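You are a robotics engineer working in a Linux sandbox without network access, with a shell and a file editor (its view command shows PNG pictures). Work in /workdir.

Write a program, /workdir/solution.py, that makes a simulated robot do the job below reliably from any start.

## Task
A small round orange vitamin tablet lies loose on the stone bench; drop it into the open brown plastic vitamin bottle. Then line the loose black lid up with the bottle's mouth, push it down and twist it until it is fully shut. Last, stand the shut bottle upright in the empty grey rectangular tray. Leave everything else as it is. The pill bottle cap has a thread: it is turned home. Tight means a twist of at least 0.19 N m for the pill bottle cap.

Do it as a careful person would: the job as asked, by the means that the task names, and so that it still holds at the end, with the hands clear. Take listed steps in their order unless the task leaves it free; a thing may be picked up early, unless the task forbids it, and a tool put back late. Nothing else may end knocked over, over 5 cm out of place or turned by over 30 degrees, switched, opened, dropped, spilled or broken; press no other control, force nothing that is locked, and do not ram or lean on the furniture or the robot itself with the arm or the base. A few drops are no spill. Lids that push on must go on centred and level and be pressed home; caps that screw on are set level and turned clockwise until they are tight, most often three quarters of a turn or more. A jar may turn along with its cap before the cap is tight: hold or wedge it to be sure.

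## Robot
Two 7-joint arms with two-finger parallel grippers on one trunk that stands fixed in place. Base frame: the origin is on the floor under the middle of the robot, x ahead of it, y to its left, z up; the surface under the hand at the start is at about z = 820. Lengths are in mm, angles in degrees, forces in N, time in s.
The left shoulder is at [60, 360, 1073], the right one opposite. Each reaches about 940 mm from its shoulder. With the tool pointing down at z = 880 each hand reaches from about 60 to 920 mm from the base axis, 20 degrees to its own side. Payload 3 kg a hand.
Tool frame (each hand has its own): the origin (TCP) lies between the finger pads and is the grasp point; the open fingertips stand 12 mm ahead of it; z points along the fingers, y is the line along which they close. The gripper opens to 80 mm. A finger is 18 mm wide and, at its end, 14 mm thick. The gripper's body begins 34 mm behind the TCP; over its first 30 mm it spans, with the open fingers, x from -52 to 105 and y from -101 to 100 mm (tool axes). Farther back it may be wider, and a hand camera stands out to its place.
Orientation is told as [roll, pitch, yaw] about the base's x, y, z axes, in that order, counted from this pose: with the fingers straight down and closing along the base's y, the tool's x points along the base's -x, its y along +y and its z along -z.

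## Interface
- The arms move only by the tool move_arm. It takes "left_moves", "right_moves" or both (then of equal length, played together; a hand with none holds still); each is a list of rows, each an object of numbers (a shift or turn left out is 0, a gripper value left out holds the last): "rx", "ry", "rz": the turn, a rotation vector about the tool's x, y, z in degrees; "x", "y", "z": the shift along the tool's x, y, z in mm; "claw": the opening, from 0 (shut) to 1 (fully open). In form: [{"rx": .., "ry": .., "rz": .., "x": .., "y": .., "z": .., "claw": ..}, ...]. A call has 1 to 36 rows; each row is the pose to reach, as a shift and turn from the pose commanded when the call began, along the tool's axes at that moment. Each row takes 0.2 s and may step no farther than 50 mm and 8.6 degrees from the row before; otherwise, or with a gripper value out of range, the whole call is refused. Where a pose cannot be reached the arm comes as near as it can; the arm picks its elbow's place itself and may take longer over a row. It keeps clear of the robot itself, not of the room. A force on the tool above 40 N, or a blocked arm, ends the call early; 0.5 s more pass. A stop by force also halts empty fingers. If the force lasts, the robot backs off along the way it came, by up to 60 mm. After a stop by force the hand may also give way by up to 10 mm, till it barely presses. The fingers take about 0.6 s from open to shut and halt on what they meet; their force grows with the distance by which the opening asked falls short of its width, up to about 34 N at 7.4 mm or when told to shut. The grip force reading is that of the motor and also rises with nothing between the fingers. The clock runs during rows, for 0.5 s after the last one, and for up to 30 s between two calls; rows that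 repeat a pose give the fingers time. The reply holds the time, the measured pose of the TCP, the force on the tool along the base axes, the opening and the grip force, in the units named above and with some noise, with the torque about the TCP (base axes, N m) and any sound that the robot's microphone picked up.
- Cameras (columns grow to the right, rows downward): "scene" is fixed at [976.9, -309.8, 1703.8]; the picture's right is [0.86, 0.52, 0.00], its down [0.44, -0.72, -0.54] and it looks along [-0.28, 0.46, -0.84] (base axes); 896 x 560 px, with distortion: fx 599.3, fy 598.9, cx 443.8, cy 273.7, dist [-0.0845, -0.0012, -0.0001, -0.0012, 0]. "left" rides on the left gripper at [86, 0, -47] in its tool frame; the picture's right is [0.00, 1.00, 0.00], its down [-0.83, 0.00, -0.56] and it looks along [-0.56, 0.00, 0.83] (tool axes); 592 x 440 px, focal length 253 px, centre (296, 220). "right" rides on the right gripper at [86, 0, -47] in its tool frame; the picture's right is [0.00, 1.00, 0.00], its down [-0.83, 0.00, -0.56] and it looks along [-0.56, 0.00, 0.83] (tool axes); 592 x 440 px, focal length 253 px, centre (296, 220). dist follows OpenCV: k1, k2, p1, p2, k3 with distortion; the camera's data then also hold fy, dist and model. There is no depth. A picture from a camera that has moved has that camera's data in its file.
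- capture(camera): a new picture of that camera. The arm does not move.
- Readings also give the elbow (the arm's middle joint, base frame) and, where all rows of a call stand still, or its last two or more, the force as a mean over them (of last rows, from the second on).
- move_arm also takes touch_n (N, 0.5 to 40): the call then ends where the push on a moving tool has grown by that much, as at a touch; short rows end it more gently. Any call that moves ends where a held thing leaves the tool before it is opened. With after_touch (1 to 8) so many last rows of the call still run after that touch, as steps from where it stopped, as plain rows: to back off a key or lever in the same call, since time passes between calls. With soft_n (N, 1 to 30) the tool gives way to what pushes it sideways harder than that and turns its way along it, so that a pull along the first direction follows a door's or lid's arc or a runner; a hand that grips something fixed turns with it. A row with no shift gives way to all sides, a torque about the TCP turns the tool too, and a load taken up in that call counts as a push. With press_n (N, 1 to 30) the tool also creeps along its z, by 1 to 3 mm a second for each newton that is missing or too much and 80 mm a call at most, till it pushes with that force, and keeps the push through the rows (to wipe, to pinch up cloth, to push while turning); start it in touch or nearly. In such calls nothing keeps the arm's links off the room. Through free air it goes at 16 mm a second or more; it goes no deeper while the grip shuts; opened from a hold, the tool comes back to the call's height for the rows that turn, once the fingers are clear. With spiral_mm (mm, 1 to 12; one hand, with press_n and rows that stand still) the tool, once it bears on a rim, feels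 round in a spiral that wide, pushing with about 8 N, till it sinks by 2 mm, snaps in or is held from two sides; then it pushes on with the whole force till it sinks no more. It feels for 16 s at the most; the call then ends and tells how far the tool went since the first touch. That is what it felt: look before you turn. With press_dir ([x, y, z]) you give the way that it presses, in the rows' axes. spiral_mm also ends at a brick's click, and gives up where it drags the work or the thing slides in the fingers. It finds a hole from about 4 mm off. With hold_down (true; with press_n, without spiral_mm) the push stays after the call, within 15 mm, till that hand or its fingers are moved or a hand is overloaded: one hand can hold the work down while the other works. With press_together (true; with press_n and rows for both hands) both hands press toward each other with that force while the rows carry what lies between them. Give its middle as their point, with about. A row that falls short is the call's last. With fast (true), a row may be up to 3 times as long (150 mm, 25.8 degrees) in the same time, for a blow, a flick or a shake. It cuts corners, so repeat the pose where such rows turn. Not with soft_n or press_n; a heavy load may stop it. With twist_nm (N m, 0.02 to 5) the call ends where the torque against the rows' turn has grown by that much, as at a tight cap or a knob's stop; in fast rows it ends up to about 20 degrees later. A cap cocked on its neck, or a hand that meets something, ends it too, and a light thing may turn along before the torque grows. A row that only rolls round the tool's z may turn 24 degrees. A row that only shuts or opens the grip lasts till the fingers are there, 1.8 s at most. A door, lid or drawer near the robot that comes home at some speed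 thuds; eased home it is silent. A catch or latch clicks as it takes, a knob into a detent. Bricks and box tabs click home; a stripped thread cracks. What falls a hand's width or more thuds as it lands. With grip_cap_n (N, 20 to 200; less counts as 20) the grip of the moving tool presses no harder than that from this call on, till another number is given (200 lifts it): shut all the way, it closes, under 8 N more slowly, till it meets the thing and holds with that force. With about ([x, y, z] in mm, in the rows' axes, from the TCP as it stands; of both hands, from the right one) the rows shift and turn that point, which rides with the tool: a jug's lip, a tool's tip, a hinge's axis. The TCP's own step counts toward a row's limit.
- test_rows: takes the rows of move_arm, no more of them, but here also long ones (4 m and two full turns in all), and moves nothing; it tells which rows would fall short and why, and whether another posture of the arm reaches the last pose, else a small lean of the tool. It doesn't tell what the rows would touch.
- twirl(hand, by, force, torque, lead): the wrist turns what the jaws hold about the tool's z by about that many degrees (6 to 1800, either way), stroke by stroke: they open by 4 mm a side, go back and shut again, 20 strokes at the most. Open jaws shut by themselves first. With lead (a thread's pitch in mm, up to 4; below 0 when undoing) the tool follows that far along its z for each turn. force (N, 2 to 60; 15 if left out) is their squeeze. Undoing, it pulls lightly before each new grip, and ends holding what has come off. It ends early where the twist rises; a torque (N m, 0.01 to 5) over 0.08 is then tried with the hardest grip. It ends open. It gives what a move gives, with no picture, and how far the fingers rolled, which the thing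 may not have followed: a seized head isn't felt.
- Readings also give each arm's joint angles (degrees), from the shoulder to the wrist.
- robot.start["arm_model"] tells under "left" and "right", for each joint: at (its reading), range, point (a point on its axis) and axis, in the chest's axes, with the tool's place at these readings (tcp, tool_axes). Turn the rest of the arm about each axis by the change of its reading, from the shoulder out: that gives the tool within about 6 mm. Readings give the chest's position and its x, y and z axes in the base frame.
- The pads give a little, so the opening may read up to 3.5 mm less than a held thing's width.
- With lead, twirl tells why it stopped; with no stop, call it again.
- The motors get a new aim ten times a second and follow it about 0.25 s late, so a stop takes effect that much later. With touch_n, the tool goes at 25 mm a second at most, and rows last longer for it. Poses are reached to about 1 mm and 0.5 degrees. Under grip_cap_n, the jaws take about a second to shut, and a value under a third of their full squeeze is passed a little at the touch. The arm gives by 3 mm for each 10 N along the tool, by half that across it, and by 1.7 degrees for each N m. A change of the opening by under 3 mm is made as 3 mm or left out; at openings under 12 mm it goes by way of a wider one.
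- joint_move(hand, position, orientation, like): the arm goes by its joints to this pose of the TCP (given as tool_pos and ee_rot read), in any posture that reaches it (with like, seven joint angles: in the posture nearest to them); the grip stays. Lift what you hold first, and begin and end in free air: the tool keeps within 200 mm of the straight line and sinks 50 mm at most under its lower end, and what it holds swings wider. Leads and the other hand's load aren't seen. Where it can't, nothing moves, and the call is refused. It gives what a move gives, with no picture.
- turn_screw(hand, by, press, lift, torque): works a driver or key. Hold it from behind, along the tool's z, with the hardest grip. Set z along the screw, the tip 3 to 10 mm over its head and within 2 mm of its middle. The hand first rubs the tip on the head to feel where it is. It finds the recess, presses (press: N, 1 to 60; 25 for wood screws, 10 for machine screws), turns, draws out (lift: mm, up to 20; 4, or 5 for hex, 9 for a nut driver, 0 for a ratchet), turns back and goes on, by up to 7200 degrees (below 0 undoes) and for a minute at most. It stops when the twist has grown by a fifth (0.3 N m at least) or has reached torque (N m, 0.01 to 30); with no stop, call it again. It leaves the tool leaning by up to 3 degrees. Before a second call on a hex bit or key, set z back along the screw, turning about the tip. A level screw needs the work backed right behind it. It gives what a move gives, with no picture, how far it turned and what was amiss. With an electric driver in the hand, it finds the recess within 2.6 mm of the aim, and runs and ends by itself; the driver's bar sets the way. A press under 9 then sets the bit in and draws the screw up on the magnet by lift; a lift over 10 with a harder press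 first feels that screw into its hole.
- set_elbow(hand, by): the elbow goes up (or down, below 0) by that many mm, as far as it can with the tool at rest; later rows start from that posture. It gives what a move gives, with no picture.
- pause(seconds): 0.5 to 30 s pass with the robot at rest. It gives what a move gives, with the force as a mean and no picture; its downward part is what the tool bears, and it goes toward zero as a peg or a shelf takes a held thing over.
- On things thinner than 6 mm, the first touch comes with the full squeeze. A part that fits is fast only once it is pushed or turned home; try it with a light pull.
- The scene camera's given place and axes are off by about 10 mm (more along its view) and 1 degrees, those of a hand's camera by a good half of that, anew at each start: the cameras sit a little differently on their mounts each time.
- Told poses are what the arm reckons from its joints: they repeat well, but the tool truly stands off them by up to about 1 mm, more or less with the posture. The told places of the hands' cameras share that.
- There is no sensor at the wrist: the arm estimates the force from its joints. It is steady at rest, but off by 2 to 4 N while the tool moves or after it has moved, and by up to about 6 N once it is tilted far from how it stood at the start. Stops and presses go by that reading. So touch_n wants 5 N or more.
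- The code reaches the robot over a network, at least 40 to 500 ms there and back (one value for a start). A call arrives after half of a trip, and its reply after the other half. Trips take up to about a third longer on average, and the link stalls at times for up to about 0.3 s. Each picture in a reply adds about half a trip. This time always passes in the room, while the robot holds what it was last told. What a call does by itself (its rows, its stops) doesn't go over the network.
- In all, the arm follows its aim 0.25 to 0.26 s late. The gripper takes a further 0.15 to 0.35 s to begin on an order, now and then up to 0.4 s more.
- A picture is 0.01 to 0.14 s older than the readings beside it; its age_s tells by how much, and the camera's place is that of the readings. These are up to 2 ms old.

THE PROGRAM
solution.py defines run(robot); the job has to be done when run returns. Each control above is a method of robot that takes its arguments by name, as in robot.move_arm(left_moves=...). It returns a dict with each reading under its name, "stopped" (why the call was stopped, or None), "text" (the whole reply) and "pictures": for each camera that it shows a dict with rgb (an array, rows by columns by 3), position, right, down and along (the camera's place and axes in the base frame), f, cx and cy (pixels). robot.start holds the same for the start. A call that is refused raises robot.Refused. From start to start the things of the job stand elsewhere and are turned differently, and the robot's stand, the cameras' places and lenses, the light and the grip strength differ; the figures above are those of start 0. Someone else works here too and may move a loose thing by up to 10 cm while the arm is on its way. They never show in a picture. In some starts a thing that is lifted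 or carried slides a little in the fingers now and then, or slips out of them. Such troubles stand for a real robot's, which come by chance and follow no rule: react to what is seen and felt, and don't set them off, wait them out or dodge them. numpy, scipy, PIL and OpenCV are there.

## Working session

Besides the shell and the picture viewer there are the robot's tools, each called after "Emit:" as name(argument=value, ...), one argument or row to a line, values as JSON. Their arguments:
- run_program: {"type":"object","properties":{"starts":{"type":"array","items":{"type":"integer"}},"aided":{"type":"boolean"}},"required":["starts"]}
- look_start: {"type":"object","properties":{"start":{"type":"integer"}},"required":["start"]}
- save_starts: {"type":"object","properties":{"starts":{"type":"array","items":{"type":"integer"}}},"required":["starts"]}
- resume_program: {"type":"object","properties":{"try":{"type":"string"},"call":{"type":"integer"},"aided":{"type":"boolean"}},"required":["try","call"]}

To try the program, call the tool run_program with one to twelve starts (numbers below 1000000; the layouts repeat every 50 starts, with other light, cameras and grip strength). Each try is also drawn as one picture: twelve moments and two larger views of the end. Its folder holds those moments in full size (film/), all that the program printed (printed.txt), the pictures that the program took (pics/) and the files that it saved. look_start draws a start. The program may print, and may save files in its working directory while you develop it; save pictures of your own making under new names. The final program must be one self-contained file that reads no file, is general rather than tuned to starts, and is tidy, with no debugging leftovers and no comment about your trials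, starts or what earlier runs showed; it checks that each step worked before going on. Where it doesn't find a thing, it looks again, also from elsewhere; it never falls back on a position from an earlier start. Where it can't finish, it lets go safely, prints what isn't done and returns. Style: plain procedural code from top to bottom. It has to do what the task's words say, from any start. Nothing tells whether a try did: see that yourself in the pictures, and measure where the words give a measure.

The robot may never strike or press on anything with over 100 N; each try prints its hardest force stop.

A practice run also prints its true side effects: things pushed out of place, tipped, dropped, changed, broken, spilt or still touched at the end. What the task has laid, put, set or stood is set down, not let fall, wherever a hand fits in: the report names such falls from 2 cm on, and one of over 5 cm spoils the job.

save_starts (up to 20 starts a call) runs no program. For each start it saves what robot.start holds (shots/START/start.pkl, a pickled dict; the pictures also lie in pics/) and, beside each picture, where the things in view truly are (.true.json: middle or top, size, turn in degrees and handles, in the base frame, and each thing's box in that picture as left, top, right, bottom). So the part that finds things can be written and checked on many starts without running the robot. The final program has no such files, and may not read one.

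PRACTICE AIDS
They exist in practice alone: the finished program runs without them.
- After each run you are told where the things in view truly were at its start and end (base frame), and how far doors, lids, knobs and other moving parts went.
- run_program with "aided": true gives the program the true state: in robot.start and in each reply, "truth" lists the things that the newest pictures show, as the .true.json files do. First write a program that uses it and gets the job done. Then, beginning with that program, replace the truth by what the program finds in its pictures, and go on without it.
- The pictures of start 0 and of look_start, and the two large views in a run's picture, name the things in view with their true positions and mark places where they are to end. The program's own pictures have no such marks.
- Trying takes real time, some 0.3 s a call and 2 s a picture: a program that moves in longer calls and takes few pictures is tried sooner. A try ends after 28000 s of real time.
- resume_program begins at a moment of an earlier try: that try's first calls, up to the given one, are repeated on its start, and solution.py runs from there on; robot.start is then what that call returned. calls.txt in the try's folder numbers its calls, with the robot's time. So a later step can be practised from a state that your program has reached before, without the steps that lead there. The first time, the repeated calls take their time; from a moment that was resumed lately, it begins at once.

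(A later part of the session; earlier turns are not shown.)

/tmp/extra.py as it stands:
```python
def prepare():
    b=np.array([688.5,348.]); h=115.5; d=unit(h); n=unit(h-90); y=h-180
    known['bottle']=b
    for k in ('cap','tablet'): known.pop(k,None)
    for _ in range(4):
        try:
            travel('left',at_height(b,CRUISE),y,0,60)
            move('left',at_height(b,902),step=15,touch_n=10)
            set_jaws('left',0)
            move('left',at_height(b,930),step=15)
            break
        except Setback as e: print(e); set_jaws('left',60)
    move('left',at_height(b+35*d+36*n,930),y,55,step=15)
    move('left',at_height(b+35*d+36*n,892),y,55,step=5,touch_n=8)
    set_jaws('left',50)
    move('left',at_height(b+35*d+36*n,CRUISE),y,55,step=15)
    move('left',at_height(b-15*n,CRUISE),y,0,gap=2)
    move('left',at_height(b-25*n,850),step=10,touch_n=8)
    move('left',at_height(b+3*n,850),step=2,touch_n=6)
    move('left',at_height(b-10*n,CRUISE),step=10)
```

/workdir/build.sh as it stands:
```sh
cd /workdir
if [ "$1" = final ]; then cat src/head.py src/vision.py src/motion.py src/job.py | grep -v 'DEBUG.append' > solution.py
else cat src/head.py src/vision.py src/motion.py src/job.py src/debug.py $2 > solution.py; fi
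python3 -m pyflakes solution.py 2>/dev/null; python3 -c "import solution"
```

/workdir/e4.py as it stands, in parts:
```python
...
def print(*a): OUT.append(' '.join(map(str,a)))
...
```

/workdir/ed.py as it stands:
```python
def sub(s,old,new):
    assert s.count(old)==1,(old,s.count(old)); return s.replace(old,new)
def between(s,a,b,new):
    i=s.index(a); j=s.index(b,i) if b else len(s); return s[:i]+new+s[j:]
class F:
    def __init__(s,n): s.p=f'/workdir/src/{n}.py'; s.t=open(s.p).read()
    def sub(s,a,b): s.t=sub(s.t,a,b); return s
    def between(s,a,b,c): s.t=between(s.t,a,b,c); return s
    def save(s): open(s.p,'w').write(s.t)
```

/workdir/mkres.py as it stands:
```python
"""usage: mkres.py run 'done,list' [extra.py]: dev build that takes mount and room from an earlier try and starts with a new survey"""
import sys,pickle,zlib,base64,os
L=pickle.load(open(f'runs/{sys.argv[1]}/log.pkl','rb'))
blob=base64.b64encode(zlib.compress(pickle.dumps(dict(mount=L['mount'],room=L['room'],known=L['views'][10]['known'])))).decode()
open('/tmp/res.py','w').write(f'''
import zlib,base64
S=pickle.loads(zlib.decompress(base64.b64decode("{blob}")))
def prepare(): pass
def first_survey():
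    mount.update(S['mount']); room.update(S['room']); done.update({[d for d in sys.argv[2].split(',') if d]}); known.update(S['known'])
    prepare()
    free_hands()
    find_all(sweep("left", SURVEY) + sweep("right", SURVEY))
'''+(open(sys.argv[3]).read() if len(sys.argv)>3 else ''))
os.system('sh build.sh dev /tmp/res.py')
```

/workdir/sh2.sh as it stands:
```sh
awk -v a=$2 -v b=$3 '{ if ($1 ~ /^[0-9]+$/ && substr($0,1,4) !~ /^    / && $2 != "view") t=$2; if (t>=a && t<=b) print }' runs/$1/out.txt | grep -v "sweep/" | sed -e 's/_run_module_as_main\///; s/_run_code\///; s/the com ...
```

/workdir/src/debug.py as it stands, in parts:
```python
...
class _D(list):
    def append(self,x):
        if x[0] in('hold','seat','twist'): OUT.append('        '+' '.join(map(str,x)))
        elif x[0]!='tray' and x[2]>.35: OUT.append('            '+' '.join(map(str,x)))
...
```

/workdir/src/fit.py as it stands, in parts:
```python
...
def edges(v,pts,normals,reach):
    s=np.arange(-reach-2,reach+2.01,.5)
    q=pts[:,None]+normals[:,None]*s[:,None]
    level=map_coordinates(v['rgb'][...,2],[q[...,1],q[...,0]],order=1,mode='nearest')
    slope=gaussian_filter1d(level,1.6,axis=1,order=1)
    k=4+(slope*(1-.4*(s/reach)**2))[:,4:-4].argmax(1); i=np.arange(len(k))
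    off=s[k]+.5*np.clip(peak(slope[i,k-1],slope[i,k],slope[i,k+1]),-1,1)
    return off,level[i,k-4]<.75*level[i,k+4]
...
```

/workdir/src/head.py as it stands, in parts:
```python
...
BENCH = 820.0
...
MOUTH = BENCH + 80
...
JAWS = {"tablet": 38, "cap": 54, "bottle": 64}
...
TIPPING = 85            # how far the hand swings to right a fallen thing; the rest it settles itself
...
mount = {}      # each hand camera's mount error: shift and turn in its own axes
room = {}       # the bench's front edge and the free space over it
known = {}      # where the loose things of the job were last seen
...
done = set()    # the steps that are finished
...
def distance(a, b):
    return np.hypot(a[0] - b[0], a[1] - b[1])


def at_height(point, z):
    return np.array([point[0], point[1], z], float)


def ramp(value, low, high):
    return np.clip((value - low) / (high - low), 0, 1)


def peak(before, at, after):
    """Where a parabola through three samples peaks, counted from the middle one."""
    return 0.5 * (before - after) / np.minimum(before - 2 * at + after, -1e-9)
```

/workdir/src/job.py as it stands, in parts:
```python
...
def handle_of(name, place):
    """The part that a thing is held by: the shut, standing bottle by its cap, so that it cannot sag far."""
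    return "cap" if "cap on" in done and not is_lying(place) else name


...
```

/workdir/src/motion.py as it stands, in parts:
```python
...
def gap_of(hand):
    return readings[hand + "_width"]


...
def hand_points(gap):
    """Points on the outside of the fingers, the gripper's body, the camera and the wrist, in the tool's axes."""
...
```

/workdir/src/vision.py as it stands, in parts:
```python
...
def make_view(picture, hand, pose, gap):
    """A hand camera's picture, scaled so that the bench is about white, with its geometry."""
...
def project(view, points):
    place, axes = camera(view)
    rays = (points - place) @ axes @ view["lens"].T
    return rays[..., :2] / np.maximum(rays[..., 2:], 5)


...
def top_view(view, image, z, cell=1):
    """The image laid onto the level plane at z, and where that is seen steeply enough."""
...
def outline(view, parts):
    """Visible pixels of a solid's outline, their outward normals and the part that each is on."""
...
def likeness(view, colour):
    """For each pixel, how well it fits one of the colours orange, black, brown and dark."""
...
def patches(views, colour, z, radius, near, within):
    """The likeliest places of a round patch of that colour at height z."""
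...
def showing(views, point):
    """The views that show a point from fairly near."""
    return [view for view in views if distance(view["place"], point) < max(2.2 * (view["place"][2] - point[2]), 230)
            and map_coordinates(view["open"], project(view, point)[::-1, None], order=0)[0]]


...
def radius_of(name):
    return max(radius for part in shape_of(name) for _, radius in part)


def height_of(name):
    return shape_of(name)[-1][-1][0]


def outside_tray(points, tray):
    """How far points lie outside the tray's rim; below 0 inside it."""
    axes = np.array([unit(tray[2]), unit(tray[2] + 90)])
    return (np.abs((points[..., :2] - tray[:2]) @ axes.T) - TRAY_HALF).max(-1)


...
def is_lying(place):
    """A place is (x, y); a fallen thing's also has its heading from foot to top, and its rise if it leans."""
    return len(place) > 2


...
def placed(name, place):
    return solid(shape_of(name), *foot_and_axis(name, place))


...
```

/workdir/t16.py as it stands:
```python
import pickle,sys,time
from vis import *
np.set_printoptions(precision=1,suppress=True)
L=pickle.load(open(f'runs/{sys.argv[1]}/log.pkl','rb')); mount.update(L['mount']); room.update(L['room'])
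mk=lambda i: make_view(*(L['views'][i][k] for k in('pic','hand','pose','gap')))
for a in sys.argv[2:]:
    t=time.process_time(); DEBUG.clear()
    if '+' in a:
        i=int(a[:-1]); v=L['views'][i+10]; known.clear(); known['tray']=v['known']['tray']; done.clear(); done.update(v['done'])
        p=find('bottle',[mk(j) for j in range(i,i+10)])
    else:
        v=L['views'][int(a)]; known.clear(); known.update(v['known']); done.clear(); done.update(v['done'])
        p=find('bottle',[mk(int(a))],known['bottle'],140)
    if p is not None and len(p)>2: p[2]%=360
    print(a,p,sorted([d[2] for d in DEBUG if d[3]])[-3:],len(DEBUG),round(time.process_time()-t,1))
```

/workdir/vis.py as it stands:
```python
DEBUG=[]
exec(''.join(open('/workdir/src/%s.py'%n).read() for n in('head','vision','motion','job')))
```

```bash
cd /workdir && python3 - <<'E'
from ed import F
f=F('vision')
f.between('def outline(','def likeness','''def outline(view, parts):
    """A solid's visible outline and its whole length. Rows: pixel, outward normal, two points and share between."""
    pixels = project(view, np.vstack(parts)).astype(np.float32)
    firsts = np.cumsum([0] + [len(part) for part in parts])
    hulls = [a + cv2.convexHull(pixels[a:b], returnPoints=False)[:, 0] for a, b in zip(firsts, firsts[1:])]
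    rows = []
    for hull in hulls:
        others = [pixels[other] for other in hulls if other is not hull]
        sides = pixels[np.roll(hull, -1)] - pixels[hull]
        lengths = np.linalg.norm(sides, axis=1) + 1e-6
        run = np.cumsum(lengths)
        marks = np.arange(0, run[-1], max(2, run[-1] / 120))
        i = np.minimum(np.searchsorted(run, marks), len(run) - 1)
        shares = 1 - (run[i] - marks) / lengths[i]
        rows += [row for row in np.c_[pixels[hull[i]] + sides[i] * shares[:, None],
                                      sides[i, ::-1] * [1, -1] / lengths[i, None], hull[i], np.roll(hull, -1)[i], shares]
                 if all(cv2.pointPolygonTest(other, tuple(row[:2]), True) < -1 for other in others)]
    rows = np.array(rows).reshape(-1, 7)
    return rows[map_coordinates(view["open"], [rows[:, 1], rows[:, 0]], order=0) > 0], len(rows)


def find_edges(view, parts, reach):
    """The outline's rows, moved to where the picture steps from dark to bright near them."""
    rows, count = outline(view, parts)
    steps = np.arange(-reach - 2, reach + 2.1, 0.5)
    probes = rows[:, None, :2] + rows[:, None, 2:4] * steps[:, None]
    level = map_coordinates(view["level"], [probes[..., 1], probes[..., 0]], order=1, mode="nearest")
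    slope = gaussian_filter1d(level, 1.6, axis=1, order=1)
    i, k = np.arange(len(rows)), 4 + (slope * (1 - 0.4 * (steps / reach) ** 2))[:, 4:-4].argmax(1)
    shift = steps[k] + 0.5 * np.clip(peak(slope[i, k - 1], slope[i, k], slope[i, k + 1]), -1, 1)
    rows[:, :2] += rows[:, 2:4] * shift[:, None]
    return rows[level[i, k - 4] < 0.78 * level[i, k + 4]], len(rows), count


def edge_gaps(view, parts, edges):
    """How many pixels each edge lies outside its point of the solid's outline."""
    first, second = project(view, np.vstack(parts))[edges[:, 4:6].T.astype(int)]
    return ((edges[:, :2] - first - (second - first) * edges[:, 6:]) * edges[:, 2:4]).sum(1)


def fit_solid(views, build, guess, reaches):
    """Fits the numbers that build() makes a solid from; also tells the share of its outline that is borne out."""
    def misfit(numbers):
        parts = build(numbers)
        gaps = [edge_gaps(view, parts, edges) for view, (edges, _, _) in zip(views, found)]
        return np.concatenate(gaps + [0.02 * (numbers - guess)])

    guess = numbers = np.array(guess, float)
    for reach in (*reaches, 0):
        parts = build(numbers)
        spans = [max(2.5, reach * view["lens"][0, 0] / np.linalg.norm(parts[0].mean(0) - view["place"]))
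                 for view in views]
        found = [find_edges(view, parts, span) for view, span in zip(views, spans)]
        numbers = numbers + least_squares(lambda step: misfit(numbers + step), 0 * numbers, loss="cauchy",
                                          f_scale=np.mean(spans) / 5, max_nfev=12, xtol=1e-3).x
    shown = max(sum(visible for _, visible, _ in found), 0.55 * min(count for _, _, count in found), 1)
    return numbers, (np.abs(misfit(numbers)[:-len(guess)]) < 1.1).sum() / shown


''').save()
E
python3 t16.py 029_start110 0+ 10 11 12 13 14 15 16 17 18 20 21 39 40 42 43 44 58 63 64+ 74 75 76 | sed 's/np.float64//g'; nproc
```

```text
0+ [716.3 335.9 254.2  32.1] [(0.58), (0.62), (0.74)] 54 9.2
10 [715.3 390.8 112.2] [(0.46), (0.46), (0.57)] 33 4.4
11 [711.8 390.7 119.2  27.8] [(0.5), (0.55), (0.6)] 44 5.4
12 [712.4 389.3 119. ] [(0.64), (0.64), (0.66)] 26 4.0
13 [712.7 389.9 119.8] [(0.53), (0.54), (0.57)] 34 4.7
14 [715.3 390.5 111.7] [(0.39), (0.41), (0.46)] 38 5.0
15 [712.9 389.7 120.6] [(0.5), (0.5), (0.57)] 27 4.2
16 [712.6 389.7 119.8] [(0.51), (0.52), (0.52)] 33 4.6
17 [712.6 389.6 120.4] [(0.49), (0.5), (0.55)] 27 4.1
18 [712.6 389.5 120. ] [(0.51), (0.51), (0.51)] 27 4.2
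20 [712.8 389.5 120.4] [(0.5), (0.54), (0.56)] 25 4.2
21 [712.1 389.3 118.7] [(0.34), (0.59), (0.59)] 21 3.8
39 [695.2 139.7 231.5] [(0.57), (0.63), (0.63)] 35 4.2
40 [695.9 139.2 230. ] [(0.34), (0.4), (0.64)] 26 3.5
42 [662.5 -61.7 122.6] [(0.45), (0.53), (0.53)] 36 4.3
43 [662.5 -62.1 121.9] [(0.37), (0.37), (0.65)] 41 5.1
44 [663.6 -63.3 121.4] [(0.35), (0.61), (0.61)] 31 4.2
58 None [(0.3), (0.32), (0.32)] 22 3.1
63 [701.6  77.1 336.8 -51.6] [(0.61), (0.64), (0.66)] 13 2.5
64+ [689.   68.  128.4  64.8] [(0.63), (0.63), (0.75)] 71 13.7
74 [690.9  73.8 116.7  43.6] [(0.46), (0.47), (0.52)] 47 5.4
75 [691.2  72.3 118.4  50.9] [(0.42), (0.42), (0.58)] 57 6.7
76 [685.6  80.2 122.4] [(0.38), (0.39), (0.47)] 58 6.3
2
```

```bash
cd /workdir && cat > t15.py <<'E'
import pickle,sys
from vis import *
np.set_printoptions(precision=1,suppress=True)
L=pickle.load(open('runs/029_start110/log.pkl','rb')); mount.update(L['mount']); room.update(L['room'])
out=[]
for i,g in ((10,[713.4,387.5,121]),(14,[713.4,387.5,121]),(58,[645.7,-76.7,121.7]),(76,[693,70,116,55])):
    known.clear(); known.update(L['views'][i]['known']); done.update(L['views'][i]['done'])
    v=make_view(*(L['views'][i][k] for k in('pic','hand','pose','gap')))
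    img=cv2.resize(L['views'][i]['pic']['rgb'],None,fx=3,fy=3,interpolation=cv2.INTER_CUBIC); img=(255*(img/255.)**.6).astype(np.uint8)
    for w in (0,0.15,0.3,0.6):
        v['level']=v['rgb'][...,2]-w*likeness(v,'brown')
        print(i,w,[ (n,round(float(s),2)) for n,s in (fit_solid([v],lambda n:placed('bottle',n),g,r) for r in ((16,12,6,3),(6,3)))])
    for reach,c in ((16,(255,0,0)),(3,(0,255,0))):
        for r in find_edges(v,placed('bottle',np.array(g)),reach*1.5)[0]: cv2.circle(img,(int(r[0]*3+1),int(r[1]*3+1)),2,c,-1)
    c=project(v,at_height(g,850))*3
    out.append(cv2.getRectSubPix(img,(600,600),tuple(map(float,c))))
cv2.imwrite('v/a.png',np.vstack([np.hstack(out[:2]),np.hstack(out[2:])])[...,::-1])
E
python3 t15.py
```

```text
10 0 [(array([712.2, 389.3, 119.3]), 0.58), (array([712.2, 389.3, 119.3]), 0.59)]
10 0.15 [(array([712.4, 389.4, 119.8]), 0.54), (array([712.4, 389.4, 119.8]), 0.54)]
10 0.3 [(array([715. , 390.9, 111.8]), 0.5), (array([712.6, 389.5, 120.1]), 0.55)]
10 0.6 [(array([715.3, 390.8, 112.2]), 0.46), (array([712.9, 389.7, 120.8]), 0.6)]
14 0 [(array([712.5, 389.1, 118.9]), 0.66), (array([712.5, 389.2, 118.9]), 0.66)]
14 0.15 [(array([712.5, 389.1, 118.9]), 0.65), (array([712.5, 389.1, 118.9]), 0.65)]
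14 0.3 [(array([712.5, 389.1, 119. ]), 0.65), (array([712.5, 389.2, 119. ]), 0.65)]
14 0.6 [(array([712.6, 389.2, 119.1]), 0.59), (array([712.6, 389.2, 119.1]), 0.6)]
58 0 [(array([646.1, -76.7, 121.8]), 0.79), (array([646.1, -76.7, 121.8]), 0.79)]
58 0.15 [(array([646.2, -76.6, 121.9]), 0.74), (array([646.2, -76.6, 121.9]), 0.74)]
58 0.3 [(array([646.2, -76.6, 121.9]), 0.7), (array([646.2, -76.6, 121.9]), 0.7)]
58 0.6 [(array([646.3, -76.5, 122.1]), 0.66), (array([646.3, -76.5, 122.1]), 0.66)]
76 0 [(array([691.3,  72.4, 119.4,  37.1]), 0.36), (array([691.4,  72.4, 119.5,  37.1]), 0.35)]
76 0.15 [(array([689.8,  71.9, 105.8,  36.1]), 0.38), (array([691.3,  72.4, 119.3,  36.9]), 0.37)]
76 0.3 [(array([689.8,  71.9, 105.8,  36.1]), 0.38), (array([691.3,  72.4, 119.3,  36.8]), 0.44)]
76 0.6 [(array([689.7,  71.9, 105.7,  36.1]), 0.38), (array([691.5,  72.3, 119.2,  44.3]), 0.43)]
```

View /workdir/v/a.png

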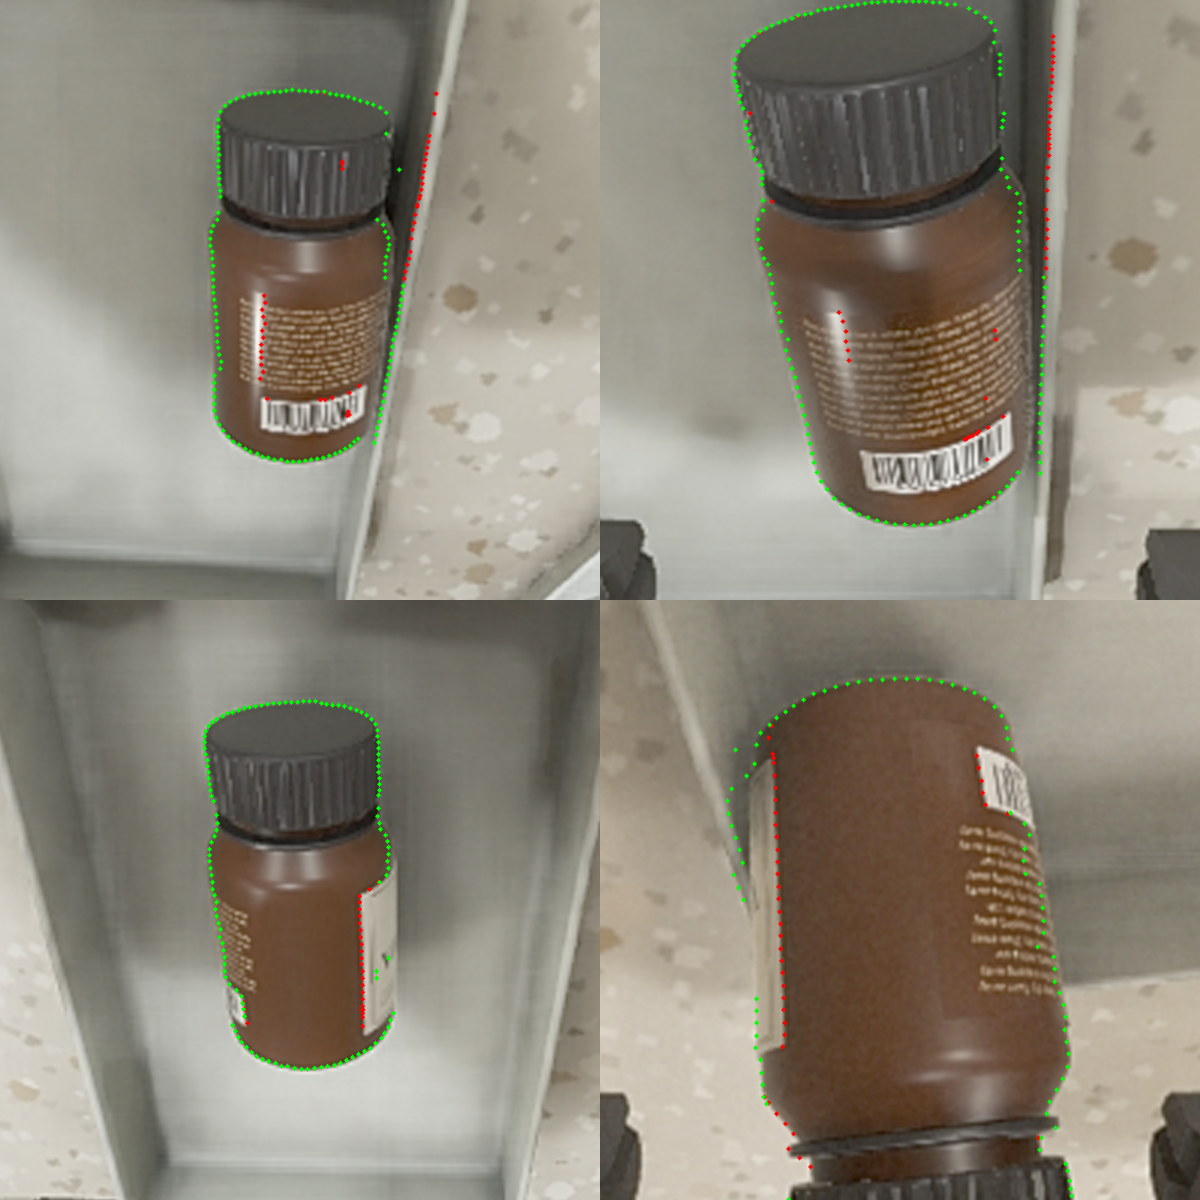

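```bash
cd /workdir && python3 - <<'E'
from ed import F
f=F('vision')
f.sub('''"rgb": rgb, "level": rgb[..., 2], "lens": lens,''','''"rgb": rgb, "lens": lens,''')
f.sub('''level = map_coordinates(view["level"], [probes''','''level = map_coordinates(view["rgb"][..., 2], [probes''')
f.sub('steps from dark to bright near them','steps from dark to bright in blue near them')
f.between('def colour_share','def showing','''def silhouette(view, parts):
    inside = np.zeros_like(view["open"])
    for part in parts:
        cv2.fillConvexPoly(inside, cv2.convexHull(project(view, part).round().astype(np.int32)), 1)
    return inside & view["open"] > 0


def colour_share(views, colour, parts):
    """How much of the solid's picture has that colour."""
    return np.concatenate([view[colour][silhouette(view, parts)] for view in views] + [[0]]).mean()


''')
f.between('def likeness','def disc','')
f.sub('''def make_view(''','''def colour_maps(rgb):
    """For each pixel, how well it fits the colours of the things."""
    red, green, blue = cv2.split(cv2.GaussianBlur(rgb, (0, 0), 0.8))
    dark, warm = ramp(green, 0.7, 0.45), ramp((red - green) / (red + green), 0.06, 0.16)
    orange = ramp((red - blue) / (red + blue), 0.2, 0.36) * ramp(red, 0.28, 0.48) * ramp(green / red, 0.9, 0.8)
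    return {"dark": dark, "black": dark * (1 - warm), "brown": dark * warm, "orange": orange}


def make_view(''')
f.sub('''"pose": pose, "gap": gap,
''','''"pose": pose, "gap": gap, **colour_maps(rgb),
''')
f.sub('top_view(view, likeness(view, colour), z, 2)','top_view(view, view[colour], z, 2)')
f.between('def fallen_guesses','def along_rim','''def brown_cover(views, place):
    """How well a fallen bottle's body covers the brown in the views, with something dark at its top end."""
    body, top = placed("bottle", place)
    cover = 0
    for view in views:
        inside = silhouette(view, [body[::3]])
        beyond = silhouette(view, [top[::3]]) & ~inside
        cover += (view["brown"][inside] - 0.15).sum() + 0.4 * (view["dark"][beyond] - 0.7).sum()
    return cover


def fallen_guesses(name, views, places, near):
    """The likeliest ways that a thing lies about these places; near the tray's rim the bottle may lean on it."""
    guesses = [np.append(place, heading + sum(near[2:3])) for place in places for heading in range(0, 360, 45)]
    if name != "bottle":
        return guesses
    guesses.sort(key=lambda guess: -brown_cover(showing(views, at_height(guess, BENCH)), guess))
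    better = []
    for guess in guesses[:4]:
        some = showing(views, at_height(guess, BENCH))
        leans = "tray" in known and abs(outside_tray(guess[:2], known["tray"])) < 50
        for turn, rise in itertools.product((0, 180), ([], [40], [-40]) if leans else ([],)):
            start = np.append(guess + [0, 0, turn], rise)
            simplex = start + 12 * np.eye(len(start) + 1, len(start), -1)
            better.append(minimize(lambda place: -brown_cover(some, place), start, method="Nelder-Mead",
                                   options={"initial_simplex": simplex, "xatol": 1, "fatol": np.inf}))
    return [result.x for result in sorted(better, key=lambda result: result.fun * (1 - 0.04 * len(result.x)))[:8]]


def find_round(name, views, near, within, lying):
    """By how much the best fit of the tablet, the cap or the bottle passes muster, and its place or None."""
    colour, least_colour, least_share = {"tablet": ("orange", 0.35, 0.75), "cap": ("black", 0.5, 0.7),
                                         "bottle": ("brown", 0.07 if "cap on" in done else 0.2, 0.42)}[name]
    z = BENCH + (radius_of(name) if lying else min(height_of(name) - 2, 55))
    reaches = (16, 12, 6, 3)[2 * (name != "bottle") - lying * 2 if name != "bottle" else 1 + lying:]
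    places = [np.array(near[:2], float)] + patches(views, colour, z, radius_of(name), near, within)
    if name == "bottle":
        places += patches(views, "dark", z if lying else MOUTH, 17, near, within)
    margin, best = 0, None
    for guess in fallen_guesses(name, views, places, near) if lying else places:
        some = showing(views, at_height(guess, z))
        if colour_share(some, colour, placed(name, guess)) < least_colour / 2:
            continue
        found, share = fit_solid(some, lambda numbers: placed(name, numbers), guess, reaches)
        DEBUG.append((name, found.round(1), round(share, 2), round(colour_share(some, colour, placed(name, found)), 2), len(some), guess.round()))
        share += 0.15 * (distance(found, near) < 4) - 0.05 * len(found[3:])
        if share - least_share > margin and colour_share(some, colour, placed(name, found)) > least_colour:
            margin, best = share - least_share, found
    return margin, best


''')
f.sub('''    reaches = (16, 12, 6, 3)[2 * (name != "bottle") - lying * 2 if name != "bottle" else 1 + lying:]
''','''    reaches = {("cap", True): (16, 12, 6, 3), ("bottle", False): (12, 6, 3)}.get((name, lying), (6, 3))
''').save()
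F('head').between('COLOURS =','MOUTH =','').sub('import least_squares','import least_squares, minimize').save()
E
python3 t16.py 029_start110 0+ 10 11 12 13 14 15 16 17 18 20 21 39 40 42 43 44 58 63 64+ 74 75 76 | sed 's/np.float64//g'
```

```text
0+ [712.3 389.2 120.2] [(0.55), (0.56), (0.56)] 15 4.4
10 [712.2 389.3 119.3] [(0.66), (0.66), (0.67)] 8 1.1
11 [712.6 388.  119.5] [(0.52), (0.53), (0.53)] 8 1.0
12 [712.3 389.3 118.9] [(0.73), (0.78), (0.78)] 8 1.1
13 [712.4 389.6 119.5] [(0.54), (0.56), (0.56)] 8 1.1
14 [712.5 389.1 118.9] [(0.66), (0.66), (0.66)] 8 1.1
15 [712.  393.1 117.   14.9] [(0.65), (0.67), (0.67)] 8 1.1
16 [712.2 389.4 119.1] [(0.57), (0.59), (0.59)] 8 1.1
17 [711.9 392.9 117.2  14.2] [(0.63), (0.68), (0.71)] 8 1.1
18 [712.2 389.2 119.3] [(0.53), (0.55), (0.56)] 8 1.0
20 [712.  392.9 117.1  14.6] [(0.67), (0.68), (0.7)] 8 1.1
21 [712.1 389.4 118.8] [(0.6), (0.6), (0.6)] 8 1.1
39 [696.  139.2 230. ] [(0.61), (0.62), (0.63)] 8 1.1
40 [695.9 139.2 229.9] [(0.64), (0.64), (0.65)] 8 1.1
42 [662.6 -62.1 122.1   0. ] [(0.55), (0.55), (0.6)] 11 1.4
43 [662.3 -62.4 121.5] [(0.77), (0.77), (0.77)] 8 1.0
44 [663.6 -63.3 121.4] [(0.8), (0.81), (0.81)] 8 1.0
58 [646.1 -76.7 121.8] [(0.8), (0.8), (0.81)] 8 0.6
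63 [691.7  76.5 133.1  61.8] [(0.34), (0.73), (0.74)] 10 1.3
64+ [690.4  70.3 291.9 127.7] [(0.55), (0.57), (0.57)] 16 5.4
74 [691.9  72.1 116.1  36.6] [(0.44), (0.49), (0.49)] 12 1.4
75 None [(0.39), (0.39), (0.39)] 12 1.3
76 None [(0.39), (0.43), (0.43)] 13 1.5
```

```bash
cd /workdir && python3 - <<'E'
from ed import F
f=F('vision')
f.sub('''        share += 0.15 * (distance(found, near) < 4) - 0.05 * len(found[3:])
''','''        if len(found) == 4 and not 20 < abs(found[3]) < 75:
            continue
        share += 0.15 * (distance(found, near) < 4) - 0.1 * (len(found) == 4)
''').sub("if len(near) == 3 and abs((heading","if len(near) == 3 and abs((heading").save()
F('head').sub('''GENTLE =''','''GRIPPED = {"tablet": (14, 20.5), "cap": (33, 39.5), "bottle": (39.5, 43.7)}  # the openings of a proper grip
GENTLE =''').save()
F('motion').sub('''if not -4.5 < gap_of(hand) - 2 * radius_of(name) < 2.5:''','''if not GRIPPED[name][0] < gap_of(hand) < GRIPPED[name][1]:''').save()
f=F('job')
f.sub("    if len(place) != len(before):\n        return np.inf","    if is_lying(place) != is_lying(before):\n        return np.inf")
f.sub('''foot + (52 if is_lying(place) else 78 if handle_of(name, place) == "cap" else 58) * axis''','''foot + (78 if handle_of(name, place) == "cap" else 52 + 6 * axis[2]) * axis''')
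f.sub('''hand, yaw, pitch, TIPPING * tips))''','''hand, yaw, pitch,
                          tips * (TIPPING - max(0, *place[3:], 0))))''')
f.sub('''max(0, *place[3:], 0)''','''max([0, *place[3:]])''')
f.sub('''    fingers = hand_points(JAWS["bottle"])[:16]
''','''    fingers = np.vstack([hand_points(gap)[:16] for gap in (2 * radius_of("bottle"), JAWS["bottle"])])
''')
f.sub("    if abs(left - right) < 30:\n","    if abs(left - right) < 30 or len(place) == 4:\n")
f.save()
E
python3 t16.py 029_start110 0+ 15 17 20 42 63 64+ 74 | sed 's/np.float64//g'; python3 mkres.py 026_start110 "tablet in,cap on,cap tight"; sed -n 140,146p runs/029_start110/calls.txt; head -14 runs/029_start110/calls.txt
```

```text
0+ [712.3 389.2 120.2] [(0.55), (0.56), (0.56)] 15 4.2
15 [712.3 389.4 119.4] [(0.65), (0.67), (0.67)] 8 1.1
17 [712.1 389.3 119.3] [(0.63), (0.68), (0.71)] 8 1.1
20 [712.3 389.2 119.4] [(0.67), (0.68), (0.7)] 8 1.1
42 [662.4 -61.9 122.3] [(0.55), (0.55), (0.6)] 11 1.4
63 [691.7  76.5 133.1  61.8] [(0.34), (0.73), (0.74)] 10 1.3
64+ [700.6  83.4  82.8] [(0.64), (0.66), (0.8)] 27 6.6
74 None [(0.44), (0.49), (0.49)] 12 1.4
140 252.5 s move_arm
141 254.8 s move_arm
142 261.9 s move_arm
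143 265.8 s move_arm
144 270.0 s move_arm
145 272.8 s move_arm
146 274.7 s move_arm
1 1.9 s move_arm
2 4.2 s move_arm
3 4.5 s capture
4 7.4 s move_arm
5 7.6 s capture
6 10.9 s move_arm
7 11.1 s capture
8 14.4 s move_arm
9 14.7 s capture
10 17.8 s move_arm
11 18.0 s capture
12 21.7 s move_arm
13 23.6 s move_arm
14 23.9 s capture
```

```bash
cd /workdir && python3 - <<'E'
from ed import F
F('vision').sub(" - 0.1 * (len(found) == 4)","").save()
E
python3 t16.py 029_start110 0+ 10 11 12 13 14 15 16 17 18 20 21 39 40 42 43 63 64+ 74 | sed 's/np.float64//g'; python3 mkres.py 026_start110 "tablet in,cap on,cap tight"
```

```text
0+ [712.3 389.2 120.2] [(0.55), (0.56), (0.56)] 15 4.2
10 [712.2 389.3 119.3] [(0.66), (0.66), (0.67)] 8 1.1
11 [712.6 388.  119.5] [(0.52), (0.53), (0.53)] 8 1.0
12 [712.3 389.3 118.9] [(0.73), (0.78), (0.78)] 8 1.1
13 [712.4 389.6 119.5] [(0.54), (0.56), (0.56)] 8 1.0
14 [712.5 389.1 118.9] [(0.66), (0.66), (0.66)] 8 1.0
15 [712.3 389.4 119.4] [(0.65), (0.67), (0.67)] 8 1.1
16 [712.2 389.4 119.1] [(0.57), (0.59), (0.59)] 8 1.1
17 [712.1 389.3 119.3] [(0.63), (0.68), (0.71)] 8 1.1
18 [712.2 389.2 119.3] [(0.53), (0.55), (0.56)] 8 1.1
20 [712.3 389.2 119.4] [(0.67), (0.68), (0.7)] 8 1.1
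21 [712.1 389.4 118.8] [(0.6), (0.6), (0.6)] 8 1.1
39 [696.  139.2 230. ] [(0.61), (0.62), (0.63)] 8 1.1
40 [695.9 139.2 229.9] [(0.64), (0.64), (0.65)] 8 1.1
42 [662.4 -61.9 122.3] [(0.55), (0.55), (0.6)] 11 1.4
43 [662.3 -62.4 121.5] [(0.77), (0.77), (0.77)] 8 1.0
63 [691.7  76.5 133.1  61.8] [(0.34), (0.73), (0.74)] 10 1.2
64+ [690.3  70.4 112.7  53.3] [(0.55), (0.57), (0.57)] 16 5.2
74 [691.9  72.1 116.1  36.6] [(0.44), (0.49), (0.49)] 12 1.4
```

Emit:
resume_program(
  try="029_start110",
  call=144,
)

```text
start 110: the program ran to its end; ended at 436 s after 94 calls; force stops 0; side effects: none; picture: runs/030_start110/film.png
truly, at the start (base frame, mm): chewable tablet middle [574.0, -243.0, 823.0], turned -26.0 degrees; pill bottle middle [757.0, 10.0, 860.0], turned -115.0 degrees; unit2 drawer3 in tray top [689.0, 348.0, 824.0], turned 26.0 degrees; pill bottle cap middle [680.0, 80.0, 828.0], turned 90.0 degrees; drawer tray middle [689.0, 348.0, 837.0], turned 26.0 degrees
truly, at the end (base frame, mm): pill bottle middle [688.0, 345.0, 864.0], turned -145.0 degrees; unit2 drawer3 in tray top [690.0, 346.0, 824.0], turned 26.0 degrees; pill bottle cap middle [688.0, 345.0, 899.0], turned -105.0 degrees; drawer tray middle [690.0, 346.0, 837.0], turned 26.0 degrees
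truly, parts that move: lipstick drawer slides from 0 (shut) to 390 (open) mm: 0 at the start, 0 to 0 on the way, 0 at the end; ultrasonic start button slides from 0 (shut) to 3 (open) mm: -0 at the start, -0 to -0 on the way, -0 at the end; hand care drawer slides from 0 (shut) to 390 (open) mm: 0 at the start, 0 to 0 on the way, 0 at the end; wax heat dial turns from 0 (shut) to 160 (open) degrees: 0 at the start, 0 to 0 on the way, 0 at the end; cosmetics fridge door turns from 0 (shut) to 110 (open) degrees: 0 at the start, 0 to 0 on the way, 0 at the end; face care drawer slides from 0 (shut) to 390 (open) mm: 0 at the start, 0 to 0 on the way, 0 at the end; steamer switch turns from -10 (shut) to 10 (open) degrees: -10 at the start, -10 to -10 on the way, -10 at the end
436 The shut bottle stands in the tray with the tablet in it.
```

```bash
cd /workdir && sh sh2.sh 030_start110 305 440 130 | grep -v "park/\|^            bottle\| view " | head -80; python3 mkres.py 029_start110 "tablet in,cap on,cap tight"; grep -n "735.3" runs/029_start110/calls.txt
```

```text
        find tray in 10 -> [688.  348.  115.5]
        find bottle in 10 -> [712.4 389.6 480.2]
 24  317.6 tip_up/home_in/travel l [706.9, 398.9, 999.7] [-60.  -0.] w63.7 g0.1 q[-13  21  11 101  -5  58 -60] 
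 25  319.0 tip_up/home_in/travel l [707.7, 398.3, 958.3] [-60.  -0.] w63.7 g0.1 q[-13  24  10 102  -5  54 -60] 
        find bottle in 1 -> [712.2 389.2 839.2]
 27  321.8 tip_up/home_in/travel l [707.4, 398.4, 904.1] [-60.   0.] w63.7 g0.0 q[-12  29  10 105  -6  47 -60] 
        find bottle in 1 -> [712.2 389.1 838.8]
 29  325.4 stand_in_tray/tip_up/roll_clear l [725.8, 385.9, 891.3] [-60.   0.] w1.9 g0.2 q[-11  33  10 100  -7  48 -58] 
 30  328.5 stand_in_tray/tip_up/roll_clear l [727.3, 386.6, 878.6] [-60.   0.] w1.9 g0.3 q[-11  34  10 100  -7  47 -58] ["stopped 
 31  329.6 stand_in_tray/tip_up/roll_clear l [727.6, 386.6, 878.4] [-60.   0.] w1.9 g0.3 q[-11  34  10 100  -7  47 -58] 
 32  332.9 stand_in_tray/tip_up/roll_clear l [689.1, 364.4, 879.0] [-60.   0.] w1.8 g0.0 q[-10  28  10 110  -7  42 -56] 
 33  334.7 stand_in_tray/tip_up/roll_clear l [688.8, 364.4, 891.4] [-60.   0.] w1.9 g0.1 q[-10  27  11 110  -7  44 -56] 
 34  336.2 tip_up/home_in/travel l [689.0, 364.9, 1000.9] [-60.   0.] w1.9 g0.1 q[-11  18  12 106  -4  57 -58] 
 35  337.4 tip_up/home_in/travel l [707.5, 398.0, 999.4] [-61.   0.] w63.8 g0.0 q[-13  21  11 101  -4  58 -62] 
 36  338.7 tip_up/home_in/travel l [707.7, 398.0, 957.7] [-61.  -0.] w63.8 g0.0 q[-12  24  10 103  -6  54 -61] 
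        find bottle in 1 -> [ 692.5  376.9 1197.6]
 38  341.3 tip_up/home_in/travel l [687.5, 385.7, 957.9] [-62.  -0.] w63.8 g0.1 q[-12  21  11 108  -5  51 -61] 
        find bottle in 1 -> [ 692.4  376.9 1558.1]
 40  344.1 tip_up/home_in/travel l [687.9, 385.8, 903.5] [-62.   0.] w63.8 g0.0 q[-12  26  10 109  -6  45 -61] 
        find bottle in 1 -> [ 692.6  377.2 1918. ]
 42  347.0 stand_in_tray/tip_up/roll_clear l [706.2, 373.6, 891.7] [-62.   0.] w2.7 g0.0 q[-11  30  10 105  -7  46 -59] 
 43  349.8 stand_in_tray/tip_up/roll_clear l [707.6, 373.4, 878.7] [-62.   0.] w2.9 g0.5 q[-10  31  10 105  -7  44 -59] ["stopped 
 44  351.0 stand_in_tray/tip_up/roll_clear l [707.8, 373.4, 878.4] [-62.   0.] w2.9 g0.5 q[-10  31  10 105  -7  44 -59] 
 45  354.1 stand_in_tray/tip_up/roll_clear l [668.6, 352.4, 878.4] [-62.   0.] w2.6 g0.1 q[-10  26  11 114  -7  41 -57] 
 46  355.8 stand_in_tray/tip_up/roll_clear l [668.8, 353.0, 891.8] [-62.   0.] w2.7 g0.2 q[-10  24  11 114  -6  42 -58] 
 47  357.4 tip_up/home_in/travel l [668.1, 352.6, 1000.6] [-62.   0.] w2.7 g0.1 q[-11  14  12 111  -4  55 -59] 
 48  359.1 tip_up/home_in/travel l [687.6, 386.6, 999.1] [-62.  -0.] w64.3 g0.1 q[-12  18  11 106  -4  57 -62] 
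 49  360.5 tip_up/home_in/travel l [688.2, 386.2, 958.5] [-62.   0.] w64.3 g0.1 q[-12  21  10 108  -5  51 -61] 
        find bottle in 1 -> [ 672.6  366.6 1917.9]
 51  362.6 tip_up/home_in/travel l [668.5, 376.0, 957.4] [-62.  -0.] w64.3 g0.0 q[-12  18  11 112  -4  50 -61] 
        find bottle in 1 -> [ 672.6  366.6 2278.1]
 53  364.8 tip_up/home_in/travel l [667.8, 374.8, 903.4] [-62.  -0.] w64.3 g0.1 q[-11  23  10 114  -6  43 -59] 
        find bottle in 1 -> [ 672.6  366.7 2637.8]
 55  367.4 stand_in_tray/tip_up/close_on l [660.8, 389.2, 879.5] [-62.  24.] w64.3 g0.0 q[-31  25  26 122  25  30 -91] 
 56  369.9 stand_in_tray/tip_up/close_on l [667.7, 374.4, 846.0] [-62.  24.] w64.3 g0.1 q[-29  30  26 120  25  25 -91] 
 57  372.3 close_on/grasp/set_jaws l [667.6, 374.5, 846.1] [-62.  24.] w41.4 g17.1 q[-29  30  26 120  25  25 -91] 
 58  374.0 stand_in_tray/tip_up l [668.3, 374.7, 886.5] [-62.  24.] w41.4 g17.4 q[-29  25  26 121  24  30 -89] 
 59  378.4 stand_in_tray/tip_up l [657.9, 138.5, 888.2] [50. -0.] w41.4 g17.2 q[ 32  29 -13 107   9  45  64] 
 60  380.9 stand_in_tray/tip_up l [658.3, 139.0, 886.4] [ 50. -61.] w41.4 g17.4 q[ 3 51  5 77 44 94 43] 
 61  382.1 tip_up/set_down/carry l [657.9, 138.7, 881.1] [ 50. -61.] w41.4 g17.4 q[ 3 51  5 77 44 94 43] 
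 62  384.4 tip_up/set_down/carry l [657.8, 138.6, 872.1] [ 50. -61.] w41.4 g17.4 q[ 3 52  5 77 44 93 42] ["stopped in row 8 (left 
 63  385.8 set_down/let_go/set_jaws l [657.8, 138.7, 872.1] [ 50. -61.] w51.5 g0.1 q[ 3 52  5 76 44 93 42] 
 64  387.3 tip_up/set_down/let_go l [657.9, 139.1, 867.2] [ 50. -61.] w51.5 g0.1 q[ 3 52  5 76 43 93 42] 
 65  388.7 set_down/let_go/set_jaws l [657.9, 139.1, 867.3] [ 50. -61.] w63.5 g0.0 q[ 3 52  5 76 43 93 42] 
 66  390.4 set_down/withdraw/back_off l [696.8, 185.3, 901.3] [ 50. -61.] w63.5 g0.0 q[ -1  58   4  62  42 102  46] 
 67  391.8 tip_up/set_down/withdraw l [697.2, 185.7, 961.4] [ 50. -61.] w63.5 g0.2 q[ -2  53   5  62  42 106  49] 
 68  395.0 tip_up/set_down/withdraw l [696.8, 185.2, 1010.7] [25. -0.] w63.5 g0.1 q[20 23 -5 97  3 61 39] 
 69  397.1 stand_in_tray/look_into_tray/travel l [618.3, 349.8, 1040.1] [-1. -0.] w79.5 g0.0 q[ 10   4  -9 119   1  58   0] 
        find tray in 1 -> [688.  346.  115.5]
 71  400.4 pick/home_in/travel l [659.6, 140.1, 999.7] [-10.   0.] w63.5 g0.1 q[ 20  19   1 103   0  57  10] 
 72  401.6 pick/home_in/travel l [658.5, 139.7, 993.3] [-11.   0.] w63.5 g0.1 q[ 20  20   1 104   0  56  10] 
        find bottle in 1 -> [660.7 142.5]
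 74  403.5 pick/home_in/travel l [661.7, 142.6, 939.7] [-11.   0.] w63.5 g0.1 q[ 19  24   1 106   0  50   9] 
        find bottle in 1 -> [660.7 142.8]
 76  406.7 stand_in_tray/pick/close_on l [660.1, 143.1, 897.6] [-11.  -0.] w63.5 g0.0 q[ 21  28  -1 107   0  46   9] 
 77  409.4 close_on/grasp/set_jaws l [660.1, 143.2, 897.7] [-11.  -0.] w36.8 g18.1 q[ 21  28  -1 107   0  46   9] 
 78  410.7 stand_in_tray/carry_low/carry l [660.0, 143.1, 913.2] [-11.  -0.] w37.0 g17.8 q[ 21  26  -1 107   1  48   8] 
 79  411.9 stand_in_tray/carry_low/carry l [663.4, 164.1, 912.8] [-10.  -0.] w37.0 g17.5 q[ 19  26  -2 108   1  47   7] 
 80  413.4 stand_in_tray/carry l [663.3, 163.7, 904.9] [-10.  -0.] w37.0 g17.6 q[ 19  26  -1 108   1  46   7] 
 81  415.1 stand_in_tray/carry l [662.9, 163.6, 956.7] [-11.  -0.] w37.0 g17.2 q[ 20  22  -2 106   0  52   8] 
 82  417.7 stand_in_tray/carry l [687.4, 345.8, 955.7] [-10.  -0.] w37.0 g17.6 q[  7  21  -6 108   3  52 -11] 
        find tray in 1 -> [688.  346.  115.5]
 84  421.4 stand_in_tray/set_down/carry l [687.9, 345.2, 910.1] [-10.  -0.] w37.0 g17.3 q[  6  25  -6 109   3  46 -11] 
 85  423.7 stand_in_tray/set_down/carry l [687.7, 346.1, 902.0] [-10.  -0.] w37.0 g17.7 q[  6  26  -6 109   3  45 -11] ["stopped i
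 86  425.2 set_down/let_go/set_jaws l [687.6, 346.0, 902.0] [-10.  -0.] w46.9 g0.1 q[  6  26  -6 109   3  45 -11] 
 87  426.8 stand_in_tray/set_down/let_go l [687.6, 345.8, 897.1] [-10.  -0.] w46.9 g0.1 q[  6  26  -5 109   4  45 -12] 
 88  428.6 set_down/let_go/set_jaws l [687.6, 345.8, 897.2] [-10.  -0.] w63.8 g0.0 q[  6  26  -5 109   4  45 -12] 
 89  430.2 set_down/withdraw/back_off l [688.0, 346.1, 941.5] [-10.  -0.] w63.8 g0.1 q[  6  22  -6 108   3  50 -11] 
 90  431.5 stand_in_tray/set_down/withdraw l [687.4, 346.2, 1002.3] [-10.  -0.] w63.8 g0.0 q[  6  18  -6 106   2  57 -11] 
 91  432.9 stand_in_tray/look_into_tray/travel l [617.8, 347.2, 1039.6] [-2.  0.] w79.8 g0.0 q[  8   4  -7 119   0  57   0] 
        find tray in 1 -> [688.  346.  115.5]
        find bottle in 1 -> [687.6 344.8]
>>> The shut bottle stands in the tray with the tablet in it.
351:351 735.3 s move_arm
```

Emit:
resume_program(
  try="029_start110",
  call=351,
)

```text
start 110: the program ran to its end; ended at 818 s after 46 calls; force stops 0; side effects: unit2 drawer3 in tray was pushed out of place; picture: runs/031_start110/film.png
truly, at the start (base frame, mm): chewable tablet middle [574.0, -243.0, 823.0], turned -26.0 degrees; pill bottle middle [757.0, 10.0, 860.0], turned -115.0 degrees; unit2 drawer3 in tray top [689.0, 348.0, 824.0], turned 26.0 degrees; pill bottle cap middle [680.0, 80.0, 828.0], turned 90.0 degrees; drawer tray middle [689.0, 348.0, 837.0], turned 26.0 degrees
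truly, at the end (base frame, mm): pill bottle middle [661.0, -96.0, 864.0], turned 129.0 degrees; unit2 drawer3 in tray top [660.0, -96.0, 824.0], turned 30.0 degrees; pill bottle cap middle [661.0, -96.0, 899.0], turned 168.0 degrees; drawer tray middle [660.0, -96.0, 837.0], turned 30.0 degrees
truly, parts that move: ultrasonic start button slides from 0 (shut) to 3 (open) mm: -0 at the start, -0 to -0 on the way, -0 at the end; hand care drawer slides from 0 (shut) to 390 (open) mm: 0 at the start, 0 to 0 on the way, 0 at the end; cosmetics fridge door turns from 0 (shut) to 110 (open) degrees: 0 at the start, 0 to 0 on the way, 0 at the end; face care drawer slides from 0 (shut) to 390 (open) mm: 0 at the start, 0 to 0 on the way, 0 at the end; steamer switch turns from -10 (shut) to 10 (open) degrees: -10 at the start, -10 to -10 on the way, -10 at the end; jewellery drawer slides from 0 (shut) to 390 (open) mm: 0 at the start, 0 to 0 on the way, 0 at the end; foot care drawer slides from 0 (shut) to 390 (open) mm: 0 at the start, 0 to 0 on the way, 0 at the end; lipstick drawer slides from 0 (shut) to 390 (open) mm: 0 at the start, 0 to 0 on the way, 0 at the end
817 The shut bottle stands in the tray with the tablet in it.
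```

```bash
cd /workdir; sh sh2.sh 031_start110 0 900 130 | grep -v "park/\| view " | head -50; sed -n 345,356p runs/029_start110/calls.txt; sed -n 345,356p runs/031_start110/calls.txt
```

```text
        find tray in 10 -> [658. -96. 120.]
            bottle [693.   71.9] 0.85 0.29 6 [690.  70.]
            bottle [693.   71.9] 0.85 0.29 6 [688.  48.]
            bottle [693.   71.9] 0.85 0.29 6 [696.  72.]
        find bottle in 10 -> [693.   71.9]
 24  781.3 stand_in_tray/look_into_tray/travel l [601.9, -53.2, 1039.5] [-37.  -0.] w79.5 g0.1 q[22 26 19 88 -9 67  6] 
        find tray in 1 -> [658. -96. 120.]
 26  784.1 pick/home_in/travel l [693.6, 71.5, 999.1] [-31.  -0.] w63.5 g0.1 q[13 31 14 87 -7 64 -3] 
 27  785.3 pick/home_in/travel l [692.6, 71.4, 993.7] [-31.   0.] w63.5 g0.1 q[13 30 14 88 -8 62 -2] 
            bottle [693.6  72.2] 0.69 0.25 1 [693.  72.]
            bottle [693.6  72.2] 0.69 0.25 1 [682.  80.]
            bottle [693.6  72.2] 0.69 0.25 1 [698.  72.]
        find bottle in 1 -> [693.6  72.2]
 29  787.2 pick/home_in/travel l [693.7, 72.6, 939.7] [-31.  -0.] w63.5 g0.0 q[14 34 13 90 -9 57 -1] 
            bottle [693.3  72.5] 0.73 0.28 1 [694.  72.]
            bottle [693.3  72.5] 0.74 0.28 1 [678.  84.]
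            bottle [693.3  72.5] 0.73 0.28 1 [698.  70.]
        find bottle in 1 -> [693.3  72.5]
 31  790.5 stand_in_tray/pick/close_on l [693.0, 72.3, 898.3] [-31.  -0.] w63.5 g0.0 q[14 37 13 91 -9 52 -1] 
 32  793.5 close_on/grasp/set_jaws l [692.9, 72.3, 898.3] [-31.  -0.] w36.6 g17.2 q[ 14  37  13  91 -10  52  -1] 
 33  795.3 stand_in_tray/carry l [693.0, 73.0, 956.9] [-31.  -0.] w36.6 g16.8 q[14 33 13 90 -8 59 -2] 
 34  797.6 stand_in_tray/carry l [657.4, -96.3, 957.4] [-31.  -0.] w36.6 g17.7 q[ 28  45  14  69 -11  67  12] 
        find tray in 1 -> [660. -96. 120.]
 36  801.3 stand_in_tray/set_down/carry l [660.8, -95.7, 910.1] [-31.   0.] w36.6 g17.3 q[ 28  48  14  71 -12  62  12] 
 37  803.6 stand_in_tray/set_down/carry l [660.0, -95.8, 902.3] [-31.  -0.] w36.6 g16.6 q[ 28  49  14  71 -12  62  12] ["stopped i
 38  805.1 set_down/let_go/set_jaws l [660.0, -95.8, 902.2] [-31.  -0.] w46.7 g0.0 q[ 28  49  14  71 -12  62  12] 
 39  806.7 stand_in_tray/set_down/let_go l [660.2, -95.8, 897.7] [-31.  -0.] w46.7 g0.0 q[ 28  49  14  71 -12  61  12] 
 40  808.2 set_down/let_go/set_jaws l [660.2, -96.1, 896.8] [-31.  -0.] w63.7 g0.1 q[ 28  49  14  71 -12  61  12] 
 41  809.8 set_down/withdraw/back_off l [659.9, -95.6, 942.2] [-31.  -0.] w63.7 g0.0 q[ 28  46  14  70 -11  66  11] 
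 42  811.1 stand_in_tray/set_down/withdraw l [659.3, -95.9, 1002.6] [-31.   0.] w63.7 g0.2 q[ 28  43  14  66 -10  72  11] 
 43  812.6 stand_in_tray/look_into_tray/travel l [604.9, -53.3, 1039.6] [-37.   0.] w79.7 g0.0 q[23 26 17 88 -8 67  5] 
        find tray in 1 -> [658. -96. 120.]
            bottle [660.4 -96. ] 0.8 0.3 1 [660. -96.]
            bottle [660.4 -96. ] 0.8 0.3 1 [644. -82.]
            bottle [660.4 -96. ] 0.8 0.3 1 [ 668. -100.]
        find bottle in 1 -> [660.4 -96. ]
>>> The shut bottle stands in the tray with the tablet in it.
345 724.4 s move_arm
346 725.9 s move_arm
347 727.5 s move_arm
348 729.0 s move_arm
349 730.8 s move_arm
350 732.1 s move_arm
351 735.3 s move_arm
352 739.4 s move_arm
353 742.7 s move_arm
354 743.0 s capture
355 745.3 s move_arm
356 746.5 s move_arm
345 725.0 s move_arm
346 726.5 s move_arm
347 728.1 s move_arm
348 729.6 s move_arm
349 731.4 s move_arm
350 732.9 s move_arm
351 736.0 s move_arm
352 739.5 s move_arm
353 741.4 s move_arm
354 741.7 s capture
355 744.6 s move_arm
356 744.8 s capture
```

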